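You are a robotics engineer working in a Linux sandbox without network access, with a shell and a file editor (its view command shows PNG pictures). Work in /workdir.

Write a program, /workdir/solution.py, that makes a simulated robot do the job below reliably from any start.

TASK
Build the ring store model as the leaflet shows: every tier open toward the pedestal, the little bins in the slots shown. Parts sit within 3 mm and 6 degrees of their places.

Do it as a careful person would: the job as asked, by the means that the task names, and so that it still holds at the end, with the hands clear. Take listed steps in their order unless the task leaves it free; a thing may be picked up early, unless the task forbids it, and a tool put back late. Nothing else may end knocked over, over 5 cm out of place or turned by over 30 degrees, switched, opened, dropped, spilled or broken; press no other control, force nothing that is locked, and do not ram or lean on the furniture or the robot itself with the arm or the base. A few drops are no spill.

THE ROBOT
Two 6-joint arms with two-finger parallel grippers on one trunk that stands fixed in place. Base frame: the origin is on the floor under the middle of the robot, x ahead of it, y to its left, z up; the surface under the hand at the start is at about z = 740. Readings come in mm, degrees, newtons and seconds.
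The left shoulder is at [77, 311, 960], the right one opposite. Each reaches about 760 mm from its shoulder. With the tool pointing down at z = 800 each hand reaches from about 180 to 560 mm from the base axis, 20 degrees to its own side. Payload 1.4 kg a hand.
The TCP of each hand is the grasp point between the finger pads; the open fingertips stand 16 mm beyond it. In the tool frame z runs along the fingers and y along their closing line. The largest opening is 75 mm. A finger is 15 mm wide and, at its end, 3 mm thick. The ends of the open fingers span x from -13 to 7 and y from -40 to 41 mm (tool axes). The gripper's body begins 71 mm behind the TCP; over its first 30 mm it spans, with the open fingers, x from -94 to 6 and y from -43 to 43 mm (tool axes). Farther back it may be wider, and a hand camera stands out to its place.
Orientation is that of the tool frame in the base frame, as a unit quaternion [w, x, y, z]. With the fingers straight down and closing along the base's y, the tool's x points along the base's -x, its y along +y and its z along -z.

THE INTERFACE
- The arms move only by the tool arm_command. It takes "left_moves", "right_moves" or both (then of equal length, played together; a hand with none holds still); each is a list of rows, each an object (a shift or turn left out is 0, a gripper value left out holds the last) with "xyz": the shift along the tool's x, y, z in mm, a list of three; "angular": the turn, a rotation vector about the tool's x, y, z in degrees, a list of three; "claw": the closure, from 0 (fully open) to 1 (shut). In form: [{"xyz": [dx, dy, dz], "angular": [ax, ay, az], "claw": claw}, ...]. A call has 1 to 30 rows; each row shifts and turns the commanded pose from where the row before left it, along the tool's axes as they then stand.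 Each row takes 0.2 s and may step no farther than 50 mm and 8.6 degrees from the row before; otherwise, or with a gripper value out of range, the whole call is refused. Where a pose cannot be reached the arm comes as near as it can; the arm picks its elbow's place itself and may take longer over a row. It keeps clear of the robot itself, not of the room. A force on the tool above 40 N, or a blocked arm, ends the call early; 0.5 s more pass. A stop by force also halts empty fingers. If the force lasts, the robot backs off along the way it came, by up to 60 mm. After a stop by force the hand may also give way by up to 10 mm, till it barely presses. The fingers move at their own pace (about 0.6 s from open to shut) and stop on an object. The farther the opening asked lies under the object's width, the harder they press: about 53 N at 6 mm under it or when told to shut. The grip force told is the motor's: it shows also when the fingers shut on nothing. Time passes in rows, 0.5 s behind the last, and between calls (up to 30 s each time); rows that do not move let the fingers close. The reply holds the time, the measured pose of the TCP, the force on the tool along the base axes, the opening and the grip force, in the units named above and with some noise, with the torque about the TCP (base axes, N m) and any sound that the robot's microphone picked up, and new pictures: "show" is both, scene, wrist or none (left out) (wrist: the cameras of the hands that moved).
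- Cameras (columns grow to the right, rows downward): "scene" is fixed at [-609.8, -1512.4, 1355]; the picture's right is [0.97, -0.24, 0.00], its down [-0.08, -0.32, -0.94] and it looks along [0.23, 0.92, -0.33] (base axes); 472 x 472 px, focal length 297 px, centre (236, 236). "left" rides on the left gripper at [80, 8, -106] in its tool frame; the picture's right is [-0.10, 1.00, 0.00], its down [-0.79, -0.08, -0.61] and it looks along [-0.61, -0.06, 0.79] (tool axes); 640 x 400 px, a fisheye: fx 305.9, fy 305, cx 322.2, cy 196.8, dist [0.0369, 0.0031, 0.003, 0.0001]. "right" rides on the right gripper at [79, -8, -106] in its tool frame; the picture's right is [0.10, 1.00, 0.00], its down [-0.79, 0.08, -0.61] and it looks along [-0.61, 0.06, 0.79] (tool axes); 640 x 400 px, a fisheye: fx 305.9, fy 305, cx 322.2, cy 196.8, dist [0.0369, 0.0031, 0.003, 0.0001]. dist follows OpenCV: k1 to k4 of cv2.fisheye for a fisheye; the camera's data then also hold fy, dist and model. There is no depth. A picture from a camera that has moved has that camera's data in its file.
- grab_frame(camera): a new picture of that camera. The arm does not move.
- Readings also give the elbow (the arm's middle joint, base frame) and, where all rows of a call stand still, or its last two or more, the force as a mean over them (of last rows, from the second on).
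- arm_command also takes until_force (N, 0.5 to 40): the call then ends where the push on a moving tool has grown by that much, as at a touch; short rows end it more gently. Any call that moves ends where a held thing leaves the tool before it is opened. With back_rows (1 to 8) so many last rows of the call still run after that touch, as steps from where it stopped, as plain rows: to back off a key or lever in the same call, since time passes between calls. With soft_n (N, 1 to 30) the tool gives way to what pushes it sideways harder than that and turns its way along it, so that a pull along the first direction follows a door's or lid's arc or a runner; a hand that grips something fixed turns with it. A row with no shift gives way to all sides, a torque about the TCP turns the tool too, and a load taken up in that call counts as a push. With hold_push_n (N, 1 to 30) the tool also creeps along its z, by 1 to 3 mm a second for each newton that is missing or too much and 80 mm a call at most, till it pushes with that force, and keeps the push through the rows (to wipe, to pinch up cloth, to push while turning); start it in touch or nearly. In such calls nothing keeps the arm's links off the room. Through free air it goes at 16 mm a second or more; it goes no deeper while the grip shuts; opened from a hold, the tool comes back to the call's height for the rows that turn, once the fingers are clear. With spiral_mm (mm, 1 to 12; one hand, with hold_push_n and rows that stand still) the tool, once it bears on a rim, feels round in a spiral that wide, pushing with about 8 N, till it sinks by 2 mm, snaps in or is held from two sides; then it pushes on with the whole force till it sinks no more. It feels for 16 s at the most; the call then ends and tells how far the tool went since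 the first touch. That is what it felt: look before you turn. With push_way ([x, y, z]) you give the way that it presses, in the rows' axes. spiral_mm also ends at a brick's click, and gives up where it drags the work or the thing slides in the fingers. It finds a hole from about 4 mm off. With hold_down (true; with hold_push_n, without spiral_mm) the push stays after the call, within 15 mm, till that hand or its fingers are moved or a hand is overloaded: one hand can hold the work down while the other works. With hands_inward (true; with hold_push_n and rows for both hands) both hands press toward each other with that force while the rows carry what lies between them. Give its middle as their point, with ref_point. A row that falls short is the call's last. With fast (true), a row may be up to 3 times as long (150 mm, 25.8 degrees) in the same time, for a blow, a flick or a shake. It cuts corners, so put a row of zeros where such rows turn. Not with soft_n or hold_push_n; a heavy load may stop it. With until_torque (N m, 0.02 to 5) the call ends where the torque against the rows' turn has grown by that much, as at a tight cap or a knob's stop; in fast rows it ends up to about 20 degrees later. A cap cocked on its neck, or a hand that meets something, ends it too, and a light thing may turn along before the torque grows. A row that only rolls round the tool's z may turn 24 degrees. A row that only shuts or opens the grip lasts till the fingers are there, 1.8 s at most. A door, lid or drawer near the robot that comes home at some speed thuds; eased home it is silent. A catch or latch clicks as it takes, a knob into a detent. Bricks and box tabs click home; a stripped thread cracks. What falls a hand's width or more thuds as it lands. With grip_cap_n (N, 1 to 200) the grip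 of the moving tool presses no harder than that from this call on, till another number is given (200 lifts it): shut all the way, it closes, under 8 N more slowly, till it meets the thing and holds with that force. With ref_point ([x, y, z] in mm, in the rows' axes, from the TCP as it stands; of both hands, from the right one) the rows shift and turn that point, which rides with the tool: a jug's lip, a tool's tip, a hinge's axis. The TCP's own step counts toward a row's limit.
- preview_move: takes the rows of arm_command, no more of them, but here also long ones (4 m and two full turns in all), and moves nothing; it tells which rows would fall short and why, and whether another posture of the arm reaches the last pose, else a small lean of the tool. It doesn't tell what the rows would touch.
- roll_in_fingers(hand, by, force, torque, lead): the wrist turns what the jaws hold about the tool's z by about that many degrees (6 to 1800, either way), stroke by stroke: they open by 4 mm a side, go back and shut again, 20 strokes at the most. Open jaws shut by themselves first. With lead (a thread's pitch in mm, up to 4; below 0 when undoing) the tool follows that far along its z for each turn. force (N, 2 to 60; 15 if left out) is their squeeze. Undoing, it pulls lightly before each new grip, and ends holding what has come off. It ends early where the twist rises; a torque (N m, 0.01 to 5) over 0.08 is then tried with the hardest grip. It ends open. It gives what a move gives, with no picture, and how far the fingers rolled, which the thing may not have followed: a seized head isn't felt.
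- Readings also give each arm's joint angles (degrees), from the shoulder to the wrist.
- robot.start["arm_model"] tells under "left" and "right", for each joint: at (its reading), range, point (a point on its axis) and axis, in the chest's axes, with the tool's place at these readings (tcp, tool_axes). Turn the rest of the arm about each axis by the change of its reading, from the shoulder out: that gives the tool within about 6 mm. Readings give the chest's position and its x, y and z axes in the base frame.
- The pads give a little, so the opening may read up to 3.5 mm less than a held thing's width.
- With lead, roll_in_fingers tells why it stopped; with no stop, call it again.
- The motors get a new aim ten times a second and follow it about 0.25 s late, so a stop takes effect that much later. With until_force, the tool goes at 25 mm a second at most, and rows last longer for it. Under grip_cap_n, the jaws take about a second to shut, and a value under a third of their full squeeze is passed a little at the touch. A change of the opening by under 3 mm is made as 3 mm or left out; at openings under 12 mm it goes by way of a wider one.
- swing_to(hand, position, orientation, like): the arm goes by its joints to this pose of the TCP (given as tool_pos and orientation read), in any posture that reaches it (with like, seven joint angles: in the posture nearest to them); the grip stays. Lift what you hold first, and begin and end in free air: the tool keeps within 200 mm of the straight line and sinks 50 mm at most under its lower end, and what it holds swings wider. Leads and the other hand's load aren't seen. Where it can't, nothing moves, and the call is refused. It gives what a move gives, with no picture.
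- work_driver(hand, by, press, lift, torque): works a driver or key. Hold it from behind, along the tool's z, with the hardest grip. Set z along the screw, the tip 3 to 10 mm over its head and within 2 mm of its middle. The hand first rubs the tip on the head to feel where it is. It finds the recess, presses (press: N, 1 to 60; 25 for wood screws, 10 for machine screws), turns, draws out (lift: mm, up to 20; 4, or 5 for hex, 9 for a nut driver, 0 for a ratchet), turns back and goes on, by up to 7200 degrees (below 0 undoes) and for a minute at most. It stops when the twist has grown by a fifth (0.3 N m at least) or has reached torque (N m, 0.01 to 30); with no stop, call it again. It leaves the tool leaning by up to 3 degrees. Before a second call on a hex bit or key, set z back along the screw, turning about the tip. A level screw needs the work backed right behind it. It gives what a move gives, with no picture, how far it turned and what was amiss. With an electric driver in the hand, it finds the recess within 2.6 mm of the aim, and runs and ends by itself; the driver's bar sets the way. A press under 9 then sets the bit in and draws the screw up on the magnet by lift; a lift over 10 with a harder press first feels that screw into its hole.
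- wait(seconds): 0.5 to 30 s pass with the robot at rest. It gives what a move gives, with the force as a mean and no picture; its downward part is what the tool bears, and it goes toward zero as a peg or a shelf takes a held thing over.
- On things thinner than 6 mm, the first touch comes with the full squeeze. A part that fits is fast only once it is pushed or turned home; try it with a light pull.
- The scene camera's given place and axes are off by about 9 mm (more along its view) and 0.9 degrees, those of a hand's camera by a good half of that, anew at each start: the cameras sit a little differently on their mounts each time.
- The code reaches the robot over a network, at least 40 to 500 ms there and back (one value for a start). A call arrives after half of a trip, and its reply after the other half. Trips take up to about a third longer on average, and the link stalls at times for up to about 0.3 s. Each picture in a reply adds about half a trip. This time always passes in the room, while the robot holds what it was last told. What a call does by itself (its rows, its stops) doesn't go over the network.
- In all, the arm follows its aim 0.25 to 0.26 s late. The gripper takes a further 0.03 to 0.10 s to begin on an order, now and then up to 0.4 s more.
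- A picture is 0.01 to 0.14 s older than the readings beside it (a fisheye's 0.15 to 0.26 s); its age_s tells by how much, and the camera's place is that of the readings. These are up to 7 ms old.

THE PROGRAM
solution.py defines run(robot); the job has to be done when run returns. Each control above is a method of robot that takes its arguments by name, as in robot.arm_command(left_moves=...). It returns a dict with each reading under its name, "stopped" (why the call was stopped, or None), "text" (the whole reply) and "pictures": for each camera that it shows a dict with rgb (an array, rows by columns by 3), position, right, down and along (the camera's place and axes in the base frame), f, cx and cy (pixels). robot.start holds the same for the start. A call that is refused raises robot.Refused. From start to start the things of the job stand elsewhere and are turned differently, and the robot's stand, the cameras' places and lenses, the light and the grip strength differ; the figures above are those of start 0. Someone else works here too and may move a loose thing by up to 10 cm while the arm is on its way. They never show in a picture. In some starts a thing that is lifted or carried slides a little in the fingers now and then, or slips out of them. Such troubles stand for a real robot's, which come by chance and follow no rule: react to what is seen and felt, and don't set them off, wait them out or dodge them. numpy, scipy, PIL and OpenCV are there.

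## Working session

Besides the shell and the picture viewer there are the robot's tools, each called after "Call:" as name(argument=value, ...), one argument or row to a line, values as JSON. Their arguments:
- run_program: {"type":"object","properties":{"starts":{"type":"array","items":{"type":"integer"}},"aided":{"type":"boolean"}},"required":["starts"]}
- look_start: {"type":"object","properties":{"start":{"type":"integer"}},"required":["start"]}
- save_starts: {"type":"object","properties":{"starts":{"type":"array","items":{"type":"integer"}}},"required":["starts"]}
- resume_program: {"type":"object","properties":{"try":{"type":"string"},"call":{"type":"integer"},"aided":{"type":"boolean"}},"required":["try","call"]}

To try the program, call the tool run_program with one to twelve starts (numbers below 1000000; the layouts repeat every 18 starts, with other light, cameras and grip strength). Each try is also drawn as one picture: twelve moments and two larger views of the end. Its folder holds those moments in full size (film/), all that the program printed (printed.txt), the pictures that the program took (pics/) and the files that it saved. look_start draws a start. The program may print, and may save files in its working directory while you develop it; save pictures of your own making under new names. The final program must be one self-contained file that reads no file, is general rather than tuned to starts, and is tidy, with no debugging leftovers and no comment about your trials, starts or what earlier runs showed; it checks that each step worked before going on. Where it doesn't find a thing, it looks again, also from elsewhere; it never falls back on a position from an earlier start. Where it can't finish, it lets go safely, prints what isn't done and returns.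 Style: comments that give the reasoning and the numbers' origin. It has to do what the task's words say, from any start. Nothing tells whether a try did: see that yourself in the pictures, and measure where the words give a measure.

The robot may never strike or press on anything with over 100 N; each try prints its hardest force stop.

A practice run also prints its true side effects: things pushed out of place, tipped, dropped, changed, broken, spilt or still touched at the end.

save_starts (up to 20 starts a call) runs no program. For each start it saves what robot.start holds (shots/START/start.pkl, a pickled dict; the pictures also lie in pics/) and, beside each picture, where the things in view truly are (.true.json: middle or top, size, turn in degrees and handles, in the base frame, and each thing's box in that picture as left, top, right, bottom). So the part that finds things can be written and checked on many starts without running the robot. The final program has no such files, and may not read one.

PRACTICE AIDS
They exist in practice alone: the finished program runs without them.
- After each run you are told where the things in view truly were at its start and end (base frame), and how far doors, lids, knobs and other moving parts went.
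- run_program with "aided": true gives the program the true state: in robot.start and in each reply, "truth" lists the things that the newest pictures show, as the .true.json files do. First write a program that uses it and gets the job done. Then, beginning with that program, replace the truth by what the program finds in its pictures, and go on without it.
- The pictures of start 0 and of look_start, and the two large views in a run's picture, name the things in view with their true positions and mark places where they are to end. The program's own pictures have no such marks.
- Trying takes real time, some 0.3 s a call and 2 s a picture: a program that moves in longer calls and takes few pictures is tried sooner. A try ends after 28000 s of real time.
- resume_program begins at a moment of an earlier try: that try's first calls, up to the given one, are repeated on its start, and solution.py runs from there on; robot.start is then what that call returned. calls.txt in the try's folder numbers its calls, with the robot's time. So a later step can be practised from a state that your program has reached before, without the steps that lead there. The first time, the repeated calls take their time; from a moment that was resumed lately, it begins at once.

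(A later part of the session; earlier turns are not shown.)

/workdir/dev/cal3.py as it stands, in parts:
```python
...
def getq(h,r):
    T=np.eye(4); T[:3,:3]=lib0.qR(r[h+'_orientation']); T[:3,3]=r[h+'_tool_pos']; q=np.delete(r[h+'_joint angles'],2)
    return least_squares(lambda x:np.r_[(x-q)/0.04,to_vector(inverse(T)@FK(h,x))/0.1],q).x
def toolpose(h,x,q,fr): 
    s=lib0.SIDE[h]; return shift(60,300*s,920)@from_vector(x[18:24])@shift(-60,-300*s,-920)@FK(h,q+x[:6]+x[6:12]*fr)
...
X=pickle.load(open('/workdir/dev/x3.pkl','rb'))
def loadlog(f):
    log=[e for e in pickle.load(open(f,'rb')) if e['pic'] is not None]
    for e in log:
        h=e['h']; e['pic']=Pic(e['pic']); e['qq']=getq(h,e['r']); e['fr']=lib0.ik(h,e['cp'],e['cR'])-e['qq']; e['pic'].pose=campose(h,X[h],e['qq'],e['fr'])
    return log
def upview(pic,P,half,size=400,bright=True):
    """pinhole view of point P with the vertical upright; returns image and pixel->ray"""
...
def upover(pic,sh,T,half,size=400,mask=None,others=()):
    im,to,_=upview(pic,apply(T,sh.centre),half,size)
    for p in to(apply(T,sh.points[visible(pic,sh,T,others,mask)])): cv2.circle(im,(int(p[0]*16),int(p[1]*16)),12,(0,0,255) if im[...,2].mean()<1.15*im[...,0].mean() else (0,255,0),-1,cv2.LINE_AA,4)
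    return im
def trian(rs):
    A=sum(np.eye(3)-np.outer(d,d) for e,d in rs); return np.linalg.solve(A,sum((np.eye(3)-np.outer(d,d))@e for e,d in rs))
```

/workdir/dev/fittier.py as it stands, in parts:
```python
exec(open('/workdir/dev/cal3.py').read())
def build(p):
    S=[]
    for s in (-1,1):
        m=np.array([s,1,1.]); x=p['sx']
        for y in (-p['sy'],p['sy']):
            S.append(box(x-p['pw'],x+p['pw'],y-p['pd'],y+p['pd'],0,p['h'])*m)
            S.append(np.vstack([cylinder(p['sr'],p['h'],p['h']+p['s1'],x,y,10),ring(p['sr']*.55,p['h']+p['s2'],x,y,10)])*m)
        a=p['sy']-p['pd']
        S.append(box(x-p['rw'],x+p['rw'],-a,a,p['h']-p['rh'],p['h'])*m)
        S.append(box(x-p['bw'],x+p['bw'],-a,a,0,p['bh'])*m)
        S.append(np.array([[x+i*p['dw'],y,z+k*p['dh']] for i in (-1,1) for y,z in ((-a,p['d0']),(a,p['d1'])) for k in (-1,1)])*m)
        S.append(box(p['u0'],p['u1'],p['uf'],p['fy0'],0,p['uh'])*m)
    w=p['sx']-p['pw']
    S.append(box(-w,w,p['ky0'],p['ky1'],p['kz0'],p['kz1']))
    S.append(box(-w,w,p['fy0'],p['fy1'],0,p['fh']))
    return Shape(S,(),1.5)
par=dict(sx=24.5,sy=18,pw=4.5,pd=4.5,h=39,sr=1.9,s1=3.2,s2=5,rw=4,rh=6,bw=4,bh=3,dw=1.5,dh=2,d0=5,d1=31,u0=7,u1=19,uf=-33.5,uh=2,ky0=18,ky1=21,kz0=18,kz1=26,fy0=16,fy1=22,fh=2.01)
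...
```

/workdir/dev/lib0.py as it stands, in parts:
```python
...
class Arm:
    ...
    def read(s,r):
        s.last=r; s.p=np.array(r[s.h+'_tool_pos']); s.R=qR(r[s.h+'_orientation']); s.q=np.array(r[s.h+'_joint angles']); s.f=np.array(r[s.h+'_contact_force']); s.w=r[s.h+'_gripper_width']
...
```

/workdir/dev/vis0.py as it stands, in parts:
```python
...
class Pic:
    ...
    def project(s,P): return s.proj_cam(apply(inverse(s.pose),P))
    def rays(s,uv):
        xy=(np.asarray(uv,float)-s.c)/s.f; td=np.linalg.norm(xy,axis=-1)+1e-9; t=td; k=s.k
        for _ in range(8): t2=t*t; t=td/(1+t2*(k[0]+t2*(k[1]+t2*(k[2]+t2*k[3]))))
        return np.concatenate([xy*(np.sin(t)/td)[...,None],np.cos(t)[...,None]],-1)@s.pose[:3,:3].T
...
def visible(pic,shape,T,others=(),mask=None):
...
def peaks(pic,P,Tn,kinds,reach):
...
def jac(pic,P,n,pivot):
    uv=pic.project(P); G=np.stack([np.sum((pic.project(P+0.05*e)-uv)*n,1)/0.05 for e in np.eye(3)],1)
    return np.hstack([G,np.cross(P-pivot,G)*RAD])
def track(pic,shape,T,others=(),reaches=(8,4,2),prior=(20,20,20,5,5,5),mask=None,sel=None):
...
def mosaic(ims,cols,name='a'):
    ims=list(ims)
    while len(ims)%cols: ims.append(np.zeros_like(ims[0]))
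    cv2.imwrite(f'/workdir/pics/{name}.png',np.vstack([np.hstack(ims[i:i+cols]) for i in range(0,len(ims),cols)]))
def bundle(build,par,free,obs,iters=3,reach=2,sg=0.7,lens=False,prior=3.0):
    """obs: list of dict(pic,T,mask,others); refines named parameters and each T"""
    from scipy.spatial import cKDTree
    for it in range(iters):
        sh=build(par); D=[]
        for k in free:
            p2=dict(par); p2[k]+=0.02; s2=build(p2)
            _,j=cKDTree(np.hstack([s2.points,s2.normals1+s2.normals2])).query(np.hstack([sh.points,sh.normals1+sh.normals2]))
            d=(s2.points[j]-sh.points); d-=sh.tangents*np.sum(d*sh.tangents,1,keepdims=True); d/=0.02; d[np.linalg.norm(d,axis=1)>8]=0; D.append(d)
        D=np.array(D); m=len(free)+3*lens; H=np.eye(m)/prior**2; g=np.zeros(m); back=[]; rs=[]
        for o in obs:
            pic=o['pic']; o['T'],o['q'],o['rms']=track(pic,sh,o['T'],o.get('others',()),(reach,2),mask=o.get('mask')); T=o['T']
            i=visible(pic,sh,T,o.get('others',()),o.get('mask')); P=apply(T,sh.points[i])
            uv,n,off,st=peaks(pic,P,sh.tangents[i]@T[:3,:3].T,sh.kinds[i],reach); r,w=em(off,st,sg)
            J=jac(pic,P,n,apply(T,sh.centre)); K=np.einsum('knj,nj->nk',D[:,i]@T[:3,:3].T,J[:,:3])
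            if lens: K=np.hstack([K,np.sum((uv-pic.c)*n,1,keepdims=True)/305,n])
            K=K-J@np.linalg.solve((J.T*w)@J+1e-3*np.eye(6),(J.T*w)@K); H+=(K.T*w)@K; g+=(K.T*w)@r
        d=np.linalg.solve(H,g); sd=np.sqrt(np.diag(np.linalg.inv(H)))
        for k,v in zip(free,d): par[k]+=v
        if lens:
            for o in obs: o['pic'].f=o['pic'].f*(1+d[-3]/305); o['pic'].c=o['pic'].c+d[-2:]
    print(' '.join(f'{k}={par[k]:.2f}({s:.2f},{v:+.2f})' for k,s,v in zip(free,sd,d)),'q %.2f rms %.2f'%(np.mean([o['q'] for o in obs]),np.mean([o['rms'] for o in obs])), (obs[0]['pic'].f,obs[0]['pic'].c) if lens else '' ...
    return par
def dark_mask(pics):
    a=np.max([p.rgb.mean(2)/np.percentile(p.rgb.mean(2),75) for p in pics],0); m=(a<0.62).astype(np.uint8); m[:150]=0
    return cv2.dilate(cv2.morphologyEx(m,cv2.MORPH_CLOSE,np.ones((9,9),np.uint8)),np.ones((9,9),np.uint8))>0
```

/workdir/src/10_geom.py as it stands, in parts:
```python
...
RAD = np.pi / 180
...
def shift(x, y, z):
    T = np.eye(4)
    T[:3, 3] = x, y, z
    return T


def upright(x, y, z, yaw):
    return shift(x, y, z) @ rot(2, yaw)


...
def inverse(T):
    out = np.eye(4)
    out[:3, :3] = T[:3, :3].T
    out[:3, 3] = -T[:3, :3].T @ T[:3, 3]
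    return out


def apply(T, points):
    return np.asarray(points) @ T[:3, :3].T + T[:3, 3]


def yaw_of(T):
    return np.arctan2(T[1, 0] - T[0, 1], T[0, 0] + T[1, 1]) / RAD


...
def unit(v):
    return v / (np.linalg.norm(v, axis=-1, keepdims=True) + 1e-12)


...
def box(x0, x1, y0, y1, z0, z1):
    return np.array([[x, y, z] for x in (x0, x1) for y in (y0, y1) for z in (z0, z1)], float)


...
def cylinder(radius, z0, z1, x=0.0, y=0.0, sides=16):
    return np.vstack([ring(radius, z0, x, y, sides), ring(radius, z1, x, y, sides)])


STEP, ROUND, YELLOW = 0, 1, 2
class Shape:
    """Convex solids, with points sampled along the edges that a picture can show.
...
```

View /workdir/pics/a.png

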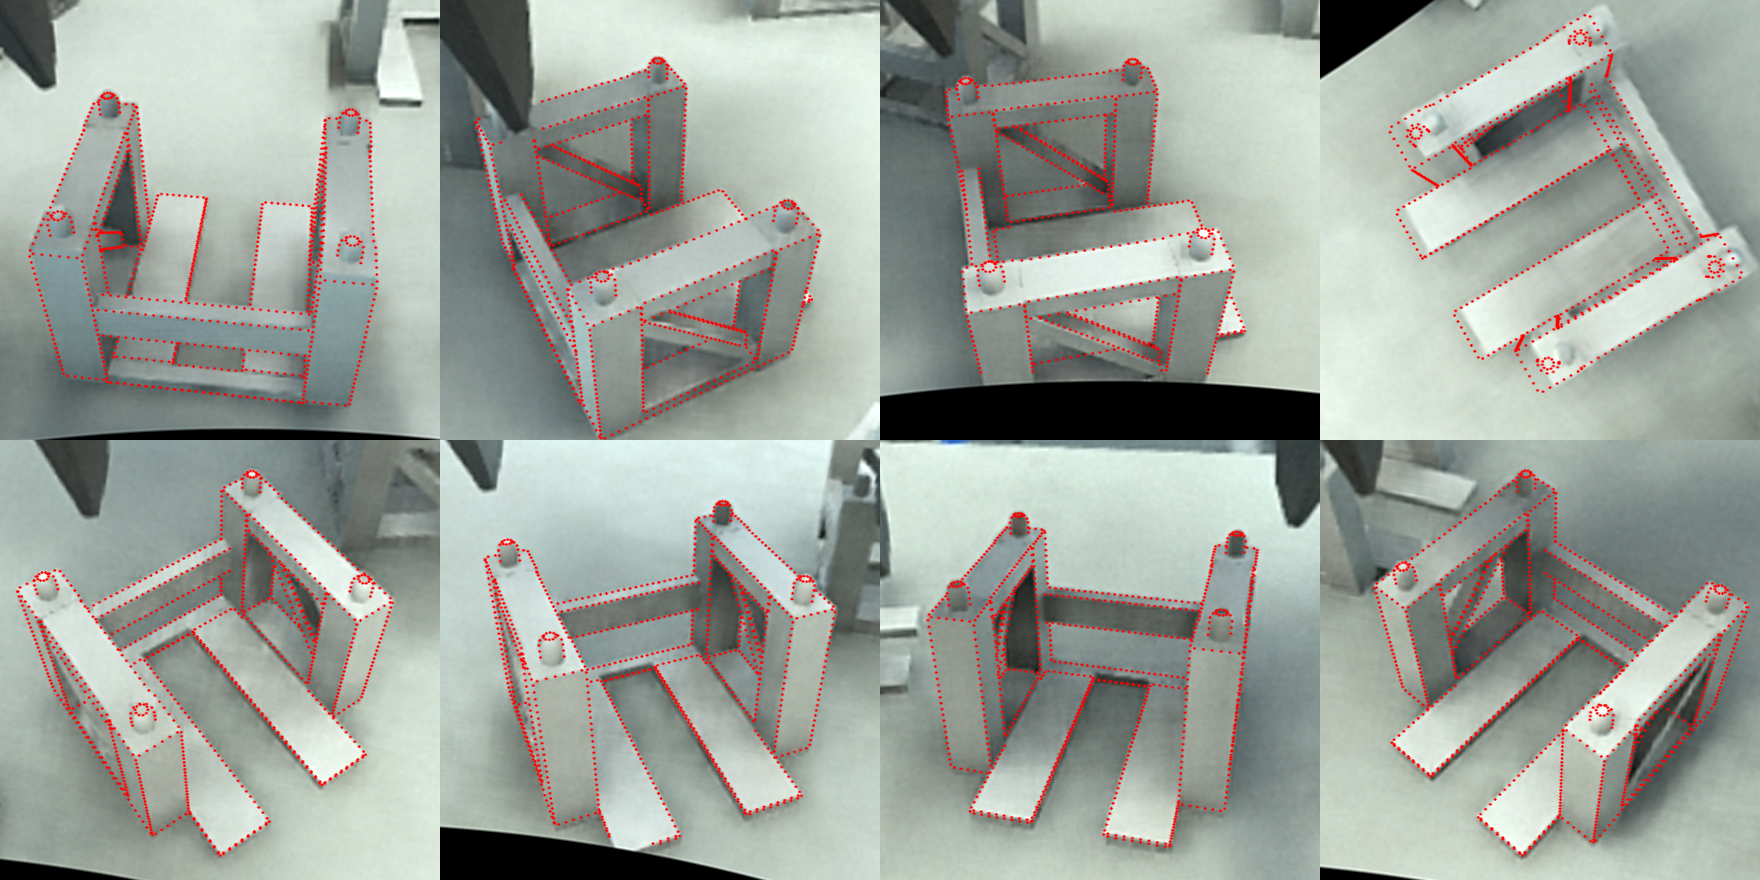

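View /workdir/pics/b.png

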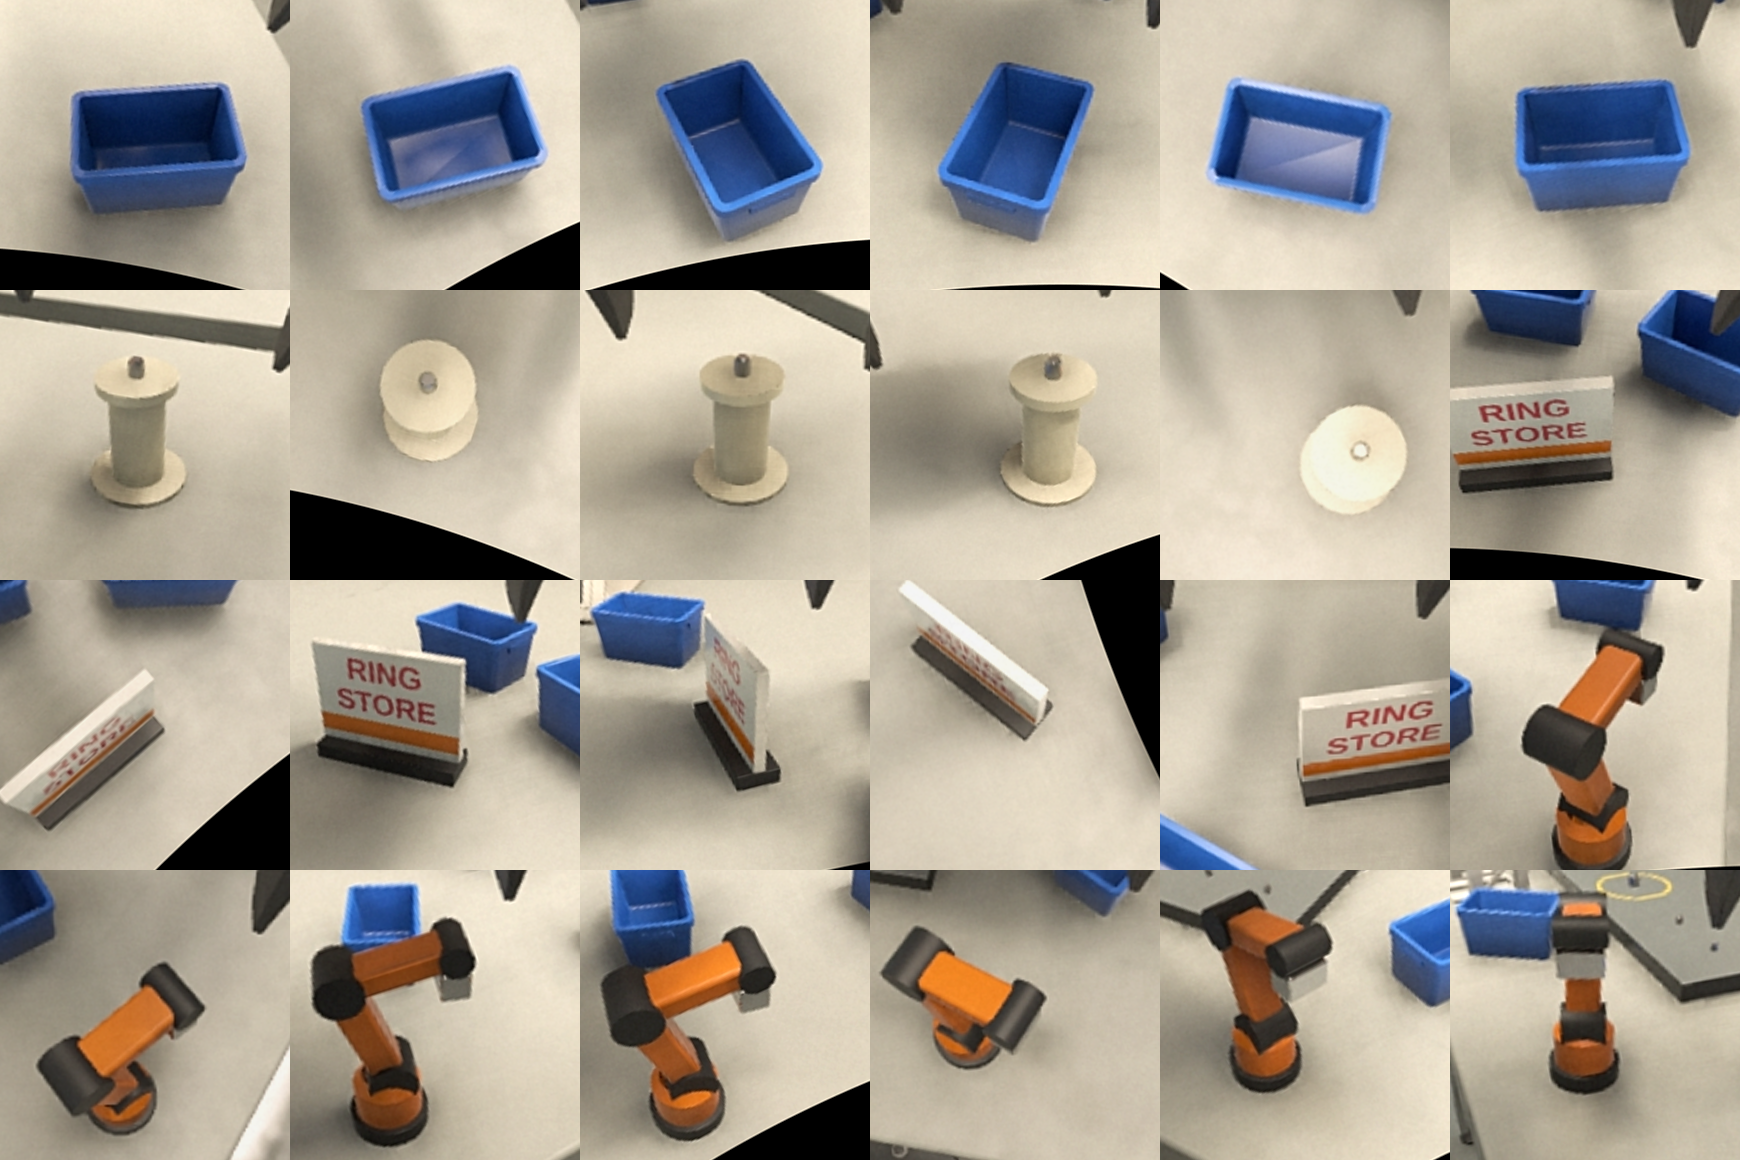

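```bash
cd /workdir; cat >> dev/vis0.py <<'E'
def search(pic,shape,T,others=(),mask=None,span=(6,6,0,8),steps=(1,1,1,2)):
    i=visible(pic,shape,T,others,mask)[::2]
    if len(i)<10: return T,0
    piv=apply(T,shape.centre); P=apply(T,shape.points[i]); reach=20
    uv,n,off,st=peaks(pic,P,shape.tangents[i]@T[:3,:3].T,shape.kinds[i],reach); J=jac(pic,P,n,piv)
    q=(st**2/(st**2+2.5**2)).astype(np.float32); tab=cv2.GaussianBlur(q,(0,0),2.4,sigmaY=0.01)*6; tab=np.minimum(tab,1); tab-=tab.mean(1,keepdims=True)*0.5
    G=np.stack(np.meshgrid(*[np.arange(-a,a+.01,b) for a,b in zip(span,steps)],indexing='ij'),-1).reshape(-1,4)
    k=np.clip(np.rint((G@J[:,[0,1,2,5]].T+reach)*2).astype(int),0,tab.shape[1]-1)
    sc=tab[np.arange(len(i)),k].mean(1); g=G[sc.argmax()]
    return shift(*piv)@upright(*g)@shift(*-piv)@T,sc.max()
E
cat > dev/fitparts.py <<'E'
exec(open('/workdir/dev/cal3.py').read())
def rrect(a,b,c,z): return np.array([[sx*x,sy*y,z] for sx in(-1,1) for sy in(-1,1) for x,y in((a,b-c),(a-c,b))],float)
def bbin(p):
    S=[]
    for s in (-1,1):
        m=np.array([s,1,1.]); n=np.array([1,s,1.])
        S.append(np.array([[x,k*y,z] for k in(-1,1) for x,y,z in ((p['a0'],p['b0'],0),(p['a0']-1.5,p['b0'],0),(p['a1'],p['b1'],p['h']-p['rh']),(p['ai'],p['b1'],p['h']-p['rh']))])*m)
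        S.append(np.array([[k*x,y,z] for k in(-1,1) for x,y,z in ((p['a0'],p['b0'],0),(p['a0'],p['b0']-1.5,0),(p['a1'],p['b1'],p['h']-p['rh']),(p['a1'],p['bi'],p['h']-p['rh']))])*n)
        S.append(box(p['ai'],p['a2'],-p['b2']+1,p['b2']-1,p['h']-p['rh'],p['h'])*m); S.append(box(-p['a2']+1,p['a2']-1,p['bi'],p['b2'],p['h']-p['rh'],p['h'])*n)
    S.append(box(-p['a0'],p['a0'],-p['b0'],p['b0'],0,p['fl']))
    return Shape(S,(),1.5)
def bped(p): return Shape([cylinder(p['r0'],0,p['h0'],sides=24),cylinder(p['r1'],p['h0'],p['h1'],sides=24),cylinder(p['r2'],p['h1'],p['h2'],sides=24),cylinder(p['r3'],p['h2'],p['h3'],sides=12)],(),2)
def bsign(p):
    pr=[(STEP,[-p['w'],s*p['t'],z],[p['w'],s*p['t'],z],np.array([0,s,0.])) for s in(-1,1) for z in(p['o0'],p['o1'])]
    return Shape([box(-p['fw'],p['fw'],-p['fd'],p['fd'],0,p['fh']),box(-p['w'],p['w'],-p['t'],p['t'],p['fh'],p['h'])],pr,1.5)
def roller(r,w,y,z): return cylinder(r,-w,w,y,z)[:,[2,0,1]]
def link(w,d,a,b):
    a=np.array(a);b=np.array(b);t=unit(b-a);n=np.array([-t[1],t[0]])
    return np.array([[x,*(e+k*d*n)] for x in(-w,w) for e in(a,b) for k in(-1,1)])
def barm(p):
    s,e,w=(p['sy'],p['sz']),(p['ey'],p['ez']),(p['wy'],p['wz'])
    return Shape([cylinder(p['r0'],0,p['h0']),cylinder(p['r1'],p['h0'],p['h1']),roller(p['sr'],p['sw'],*s),link(p['uw'],p['ud'],s,e),roller(p['er'],p['ew'],*e),link(p['fw'],p['fd'],e,w),roller(p['wr'],p['ww'],*w),box(-p['gw'],p['gw'],p['gy0'],p['gy1'],p['gz'],p['wz'])],(),2)
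def bbeam(p):
    a=np.linspace(-p['a'],p['a'],int(p['n'])+1)*RAD
    return Shape([np.array([[r*np.sin(t),r*np.cos(t)-165,z] for t in a[i:i+2] for r in(p['r0'],p['r1']) for z in(0,p['h'])]) for i in range(len(a)-1)],(),2.5)
P=dict(bin=(bbin,dict(a0=14,b0=22.5,a1=16.3,b1=25.8,a2=17.5,b2=27,ai=14.8,bi=24.3,h=30,rh=2.5,fl=1.5),(295,-347,83),('b2','h')),
 ped=(bped,dict(r0=20,h0=3,r1=10.5,h1=44,r2=15.5,h2=48,r3=3,h3=55),(380,-497,0),('r0',)),
 sign=(bsign,dict(fw=29,fd=7,fh=6,w=28,t=2,h=48,o0=11,o1=18),(472,-277,0),()),
 arm=(barm,dict(r0=15,h0=5,r1=12.5,h1=17,sy=0,sz=22,sr=8,sw=10,ey=-12,ez=68,er=8,ew=11,uw=7,ud=6,fw=7,fd=5,wy=28,wz=76,wr=6,ww=9,gw=8,gy0=24,gy1=32,gz=62),(272,-204,0),()))
if __name__=='__main__':
    log=loadlog('dev/log8.pkl'); mask=dark_mask([e['pic'] for e in log if e['h']=='right' and e['tag']!='grip']); ims=[]; out={}
    A=[e for e in log if e['tag']=='arm']; rays=[upview(e['pic'],np.array([268,-206,780.]),52,290)[2] for e in A]
    f=lambda L:trian([rays[i](u,v) for i,u,v in L])
    print('elbow',f([(1,76,207),(2,48,110),(3,55,135),(4,45,90)]),'wrist',f([(0,180,75),(1,170,125),(2,165,80),(3,170,90),(4,146,146),(5,140,80)]),'base',f([(2,98,245),(3,107,240),(5,105,192),(6,133,195)]))
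    A=[e for e in log if e['tag']=='sign']; rays=[upview(e['pic'],np.array([475,-296,765.]),52,290)[2] for e in A]
    print('sign',f([(0,162,90),(1,148,95),(2,175,80),(3,178,75),(4,173,112)]),f([(1,3,215),(2,24,60),(3,130,35),(4,35,5)]))
    A=[e for e in log if e['tag']=='ped']; rays=[upview(e['pic'],np.array([382,-500,770.]),52,290)[2] for e in A]
    print('ped',f([(0,136,68),(1,137,91),(2,162,66),(3,182,68),(4,200,160)]))
    B=loadlog('dev/log7.pkl'); mosaic([cv2.resize(e['pic'].rgb[::-1,::-1,::-1][120:],None,fx=1.3,fy=1.3) for e in B if e['tag']=='beam'][:4],2)
E
python3 dev/fitparts.py
```

```text
elbow [ 271.5  -172.68  806.85] wrist [ 258.67 -207.06  813.23] base [ 268.99 -184.49  739.29]
sign [ 471.86 -305.19  789.96] [ 528.21 -287.53  786.9 ]
ped [ 391.66 -513.32  793.56]
```

View /workdir/pics/a.png

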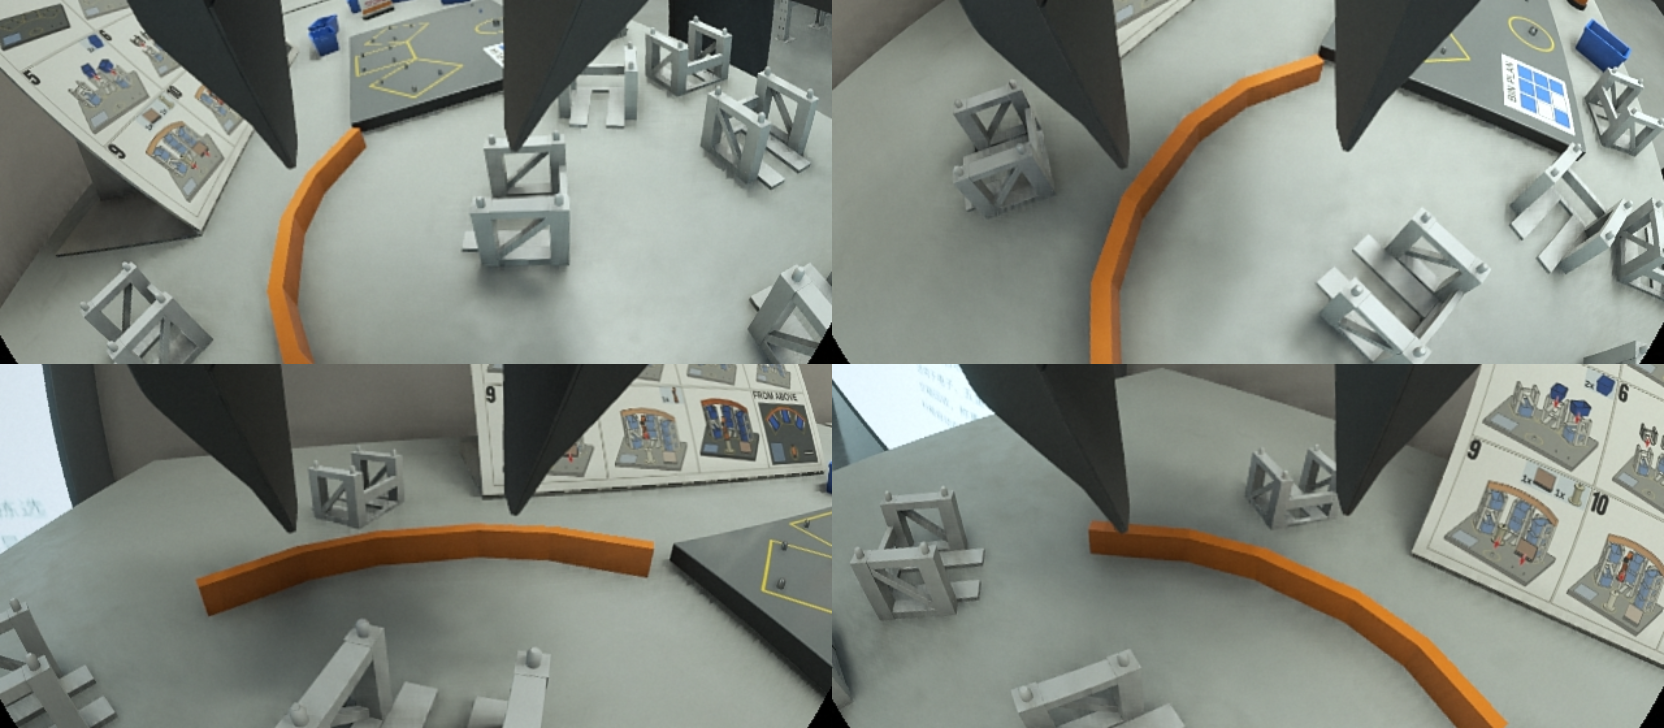

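```bash
cd /workdir; cat > dev/fitparts2.py <<'E'
src=open('/workdir/dev/fitparts.py').read(); exec(src[:src.index("if __name__")])
src=open('/workdir/dev/fittier.py').read(); exec(src[src.index('def build'):src.index("if __name__")])
def bbeam(p):
    S=[]; ends=[]
    for a in (35,0,-35):
        T=shift(0,-165,0)@rot(2,a); S.append(apply(T,box(-p['l'],p['l'],p['r0'],p['r1'],0,p['h'])))
    for s in (1,-1):
        S.append(np.vstack([apply(shift(0,-165,0)@rot(2,a),[[x,r,z] for r in(p['r0'],p['r1']) for z in(0,p['h'])]) for a,x in((35*s,s*p['l']),(0,-s*p['l']))]))
    return Shape(S,(),2.5)
log=loadlog('dev/log8.pkl')+loadlog('dev/log7.pkl'); masks={h:dark_mask([e['pic'] for e in log if e['h']==h and e['tag'] not in('grip','claw')]) for h in('left','right')}
par.update(h=39,uh=2.5,fh=2.51,sy=17.7,pw=4.55,pd=4.55,rw=4.25,rh=5,bw=4.25,bh=4,u0=7.2,u1=19.94,uf=-34,kz0=16.5,kz1=24.5,ky0=17.8,ky1=21,fy0=16.5,fy1=22.2,dw=1.2,dh=1.8,d0=7,d1=32,sr=2,s1=3.5)
P['tier']=(build,par,(373.5,417,-5.7),('sx','fh','uh','u1','bw','dw','s1','fy1'))
P['arm'][1].update(wy=25,wz=73,ez=67,gy0=21,gy1=29,gz=58); P['arm']=P['arm'][:2]+((269,-184,160),())
P['sign']=P['sign'][:2]+((500,-296,17),()); P['ped']=P['ped'][:2]+((391.5,-513,0),('r0',)); P['bin']=P['bin'][:2]+((295,-347,83),('b2','a1','b1','fl'))
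P['beam']=(bbeam,dict(l=29,r0=160.5,r1=169.5,h=18),(582,262,-90),('r1',)); ims=[]
for k,(b,p,(x,y,yaw),fix) in P.items():
    obs=[e for e in log if e['tag']==k]; sh=b(p); T0=upright(x,y,740,yaw)
    if k=='beam':
        e=obs[2]; a=e['pic'].onz([639-201/1.3,399-120-(584-364)/1.3],758); c=e['pic'].onz([639-652/1.3,399-120-(548-364)/1.3],758); yaw=np.degrees(np.arctan2(*(c-a)[1::-1])); T0=upright(*((a+c)/2)[:2],740,yaw)@shift(0,46,0)
    for e in obs:
        e['mask']=m=masks[e['h']]; T=search(e['pic'],sh,T0,mask=m,span=(8,8,4,6),steps=(1,1,2,2))[0]
        e['T'],e['q'],r=track(e['pic'],sh,T,reaches=(4,3),prior=(3,3,2,.5,.5,1),mask=m)
    free=[j for j in p if j not in fix]
    # poses are held near the calibrated ones, which gives the scale
    from scipy.spatial import cKDTree
    for it,(reach,sg) in enumerate([(5,2)]*3+[(3,1.2)]*3+[(2,.7)]*3):
        sh=b(p); D=[]
        for j in free:
            s2=b({**p,j:p[j]+.02}); _,n=cKDTree(np.hstack([s2.points,s2.normals1+s2.normals2])).query(np.hstack([sh.points,sh.normals1+sh.normals2]))
            d=s2.points[n]-sh.points; d-=sh.tangents*np.sum(d*sh.tangents,1,keepdims=True); d/=.02; d[np.linalg.norm(d,axis=1)>8]=0; D.append(d)
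        D=np.array(D); H=np.eye(len(free))*2; g=np.zeros(len(free))
        for o in obs:
            pic=o['pic']; T=o['T']; T=upright(T[0,3],T[1,3],740,yaw_of(T)); T,o['q'],o['rms']=track(pic,sh,T,(),(reach,2),prior=(5,5,.7,.3,.3,5),mask=o['mask']); o['T']=T
            i=visible(pic,sh,T,(),o['mask']); Q=apply(T,sh.points[i]); uv,n,off,st=peaks(pic,Q,sh.tangents[i]@T[:3,:3].T,sh.kinds[i],reach); r,w=em(off,st,sg)
            J=jac(pic,Q,n,apply(T,sh.centre)); K=np.einsum('knj,nj->nk',D[:,i]@T[:3,:3].T,J[:,:3])
            Hp=(J.T*w)@J+np.diag([.01,.01,.5,8,8,.01]); C=(J.T*w)@K; H+=(K.T*w)@K-C.T@np.linalg.solve(Hp,C); g+=(K.T*w)@r-C.T@np.linalg.solve(Hp,(J.T*w)@r-np.r_[0,0,.5*(T[2,3]-740),0,0,0])
        for j,v in zip(free,np.linalg.solve(H,g)): p[j]+=v
    print(k,{j:round(float(v),1) for j,v in p.items()}); print(' q',np.array([o['q'] for o in obs]),'z',np.array([o['T'][2,3]-740 for o in obs]))
    sh=b(p); ims+=[upover(e['pic'],sh,e['T'],sh.radius*1.05,290,e['mask']) for e in obs[:4]]
mosaic(ims,6)
E
python3 dev/fitparts2.py
```

```text
bin {'a0': 13.7, 'b0': 22.4, 'a1': 16.3, 'b1': 25.8, 'a2': 18.0, 'b2': 27.0, 'ai': 15.3, 'bi': 24.6, 'h': 30.5, 'rh': 0.1, 'fl': 1.5}
 q [0.81 0.65 0.75 0.59 0.78 0.5 ] z [ 1.7  -1.44  3.07  2.39  4.03  1.52]
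ped {'r0': 20.0, 'h0': 0.1, 'r1': 10.8, 'h1': 41.9, 'r2': 15.6, 'h2': 45.9, 'r3': 2.9, 'h3': 52.0}
 q [0.81 0.81 0.81 0.8  0.8  0.82] z [-0.85  0.82 -0.26  0.54  0.57 -0.79]
sign {'fw': 29.6, 'fd': 8.9, 'fh': 6.6, 'w': 29.6, 't': 2.4, 'h': 48.2, 'o0': 10.6, 'o1': 18.2}
 q [0.85 0.79 0.8  0.76 0.77 0.51] z [-1.44  0.45 -0.82 -1.1   0.67  0.4 ]
arm {'r0': 14.8, 'h0': 7.4, 'r1': 12.4, 'h1': 21.0, 'sy': 2.0, 'sz': 25.5, 'sr': 8.8, 'sw': 8.8, 'ey': -11.9, 'ez': 66.8, 'er': 7.9, 'ew': 8.9, 'uw': 7.0, 'ud': 4.8, 'fw': 6.7, 'fd': 3.5, 'wy': 23.7, 'wz': 75.1, 'wr': 5.4, 'ww': 8.9, 'gw': 7.6, 'gy0': 18.9, 'gy1': 28.3, 'gz': 60.5}
 q [0.73 0.71 0.72 0.76 0.64 0.74 0.76 0.75 0.74] z [-0.47  0.34 -0.17  0.21 -0.04  0.23 -0.36  0.54  0.02]
tier {'sx': 24.5, 'sy': 17.6, 'pw': 4.6, 'pd': 4.5, 'h': 38.8, 'sr': 2.1, 's1': 3.5, 's2': 5.1, 'rw': 4.3, 'rh': 4.8, 'bw': 4.2, 'bh': 4.2, 'dw': 1.2, 'dh': 2.6, 'd0': 7.8, 'd1': 33.5, 'u0': 7.2, 'u1': 19.9, 'uf': -33.9, 'uh': 2.5, 'ky0': 18.2, 'ky1': 22.1, 'kz0': 15.8, 'kz1': 23.6, 'fy0': 18.1, 'fy1': 22.2, 'fh': 2.5}
 q [0.57 0.74 0.74 0.72 0.73 0.7  0.7  0.77 0.62 0.69 0.74] z [1.66 2.01 1.18 1.52 2.65 1.76 1.27 2.33 0.22 1.84 1.57]
beam {'l': 29.1, 'r0': 160.3, 'r1': 169.5, 'h': 17.9}
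 q [0.86 0.86 0.86 0.86 0.86] z [-0.5  -0.02  0.87  0.43  0.5 ]
```

View /workdir/pics/a.png

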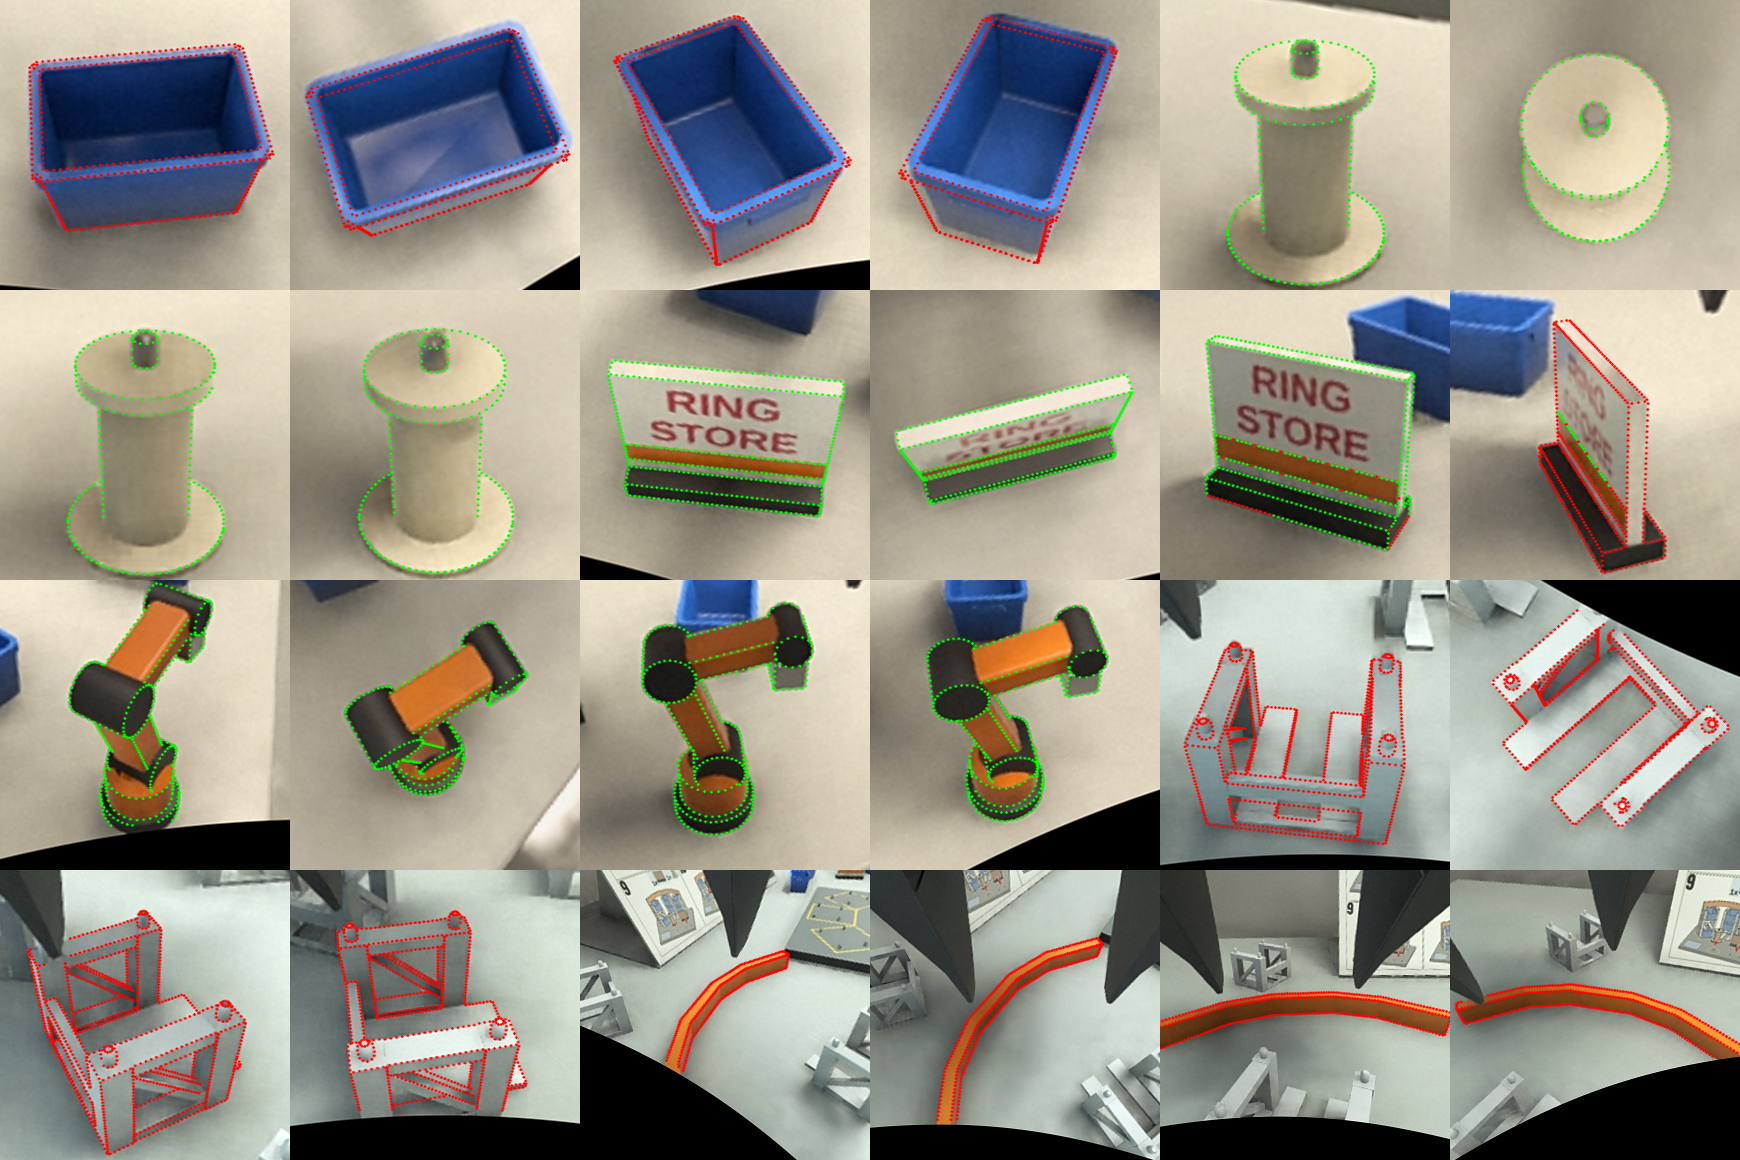

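```bash
cd /workdir
python3 - <<'E'
exec(open('/workdir/dev/cal3.py').read())
L=loadlog('dev/log7.pkl'); C=[e for e in L if e['tag']=='claw']
G=[e for e in loadlog('dev/log8.pkl') if e['tag']=='grip']
# side and front views of the left finger, rectified in its tool frame
ims=[]
for e,(ax,off) in zip(G,[(1,-38),(0,5),(0,-5),(0,-5)]):
    q=getq('left',e['r']); T=toolpose('left',X['left'],q,np.zeros(6))
    a,b=np.meshgrid(np.arange(-110,110,.5),np.arange(-190,30,.5)); P=np.zeros(a.shape+(3,)); P[...,2]=b; P[...,1-ax]=a; P[...,ax]=off
    uv=e['pic'].project(apply(T,P)).astype(np.float32); im=cv2.remap(e['pic'].rgb[...,::-1],uv[...,0],uv[...,1],cv2.INTER_CUBIC); im=(255*(im/255.)**.6).astype(np.uint8)
    for k in range(-100,101,20): cv2.line(im,(220+2*k,0),(220+2*k,440),(0,0,255) if k==0 else (0,200,255),1) if k%40==0 else None
    for k in range(-160,21,40): cv2.line(im,(0,380+2*k),(440,380+2*k),(0,0,255) if k==0 else (0,200,255),1)
    ims.append(im); print(apply(inverse(T),e['pic'].pose[:3,3]))
big=[cv2.resize((255*(e['pic'].rgb[::-1,::-1,::-1][:270,100:560]/255.)**.5).astype(np.uint8),(880,517),interpolation=cv2.INTER_CUBIC) for e in (C[0],C[3])]
cv2.imwrite('pics/a.png',np.vstack([np.hstack(ims),np.hstack(big)]))
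E
```

```text
[ -25.84 -286.1   -78.82]
[ 279.95   -7.37 -137.14]
[-265.7   -25.41  -34.02]
[-265.07  -24.44  -33.39]
```

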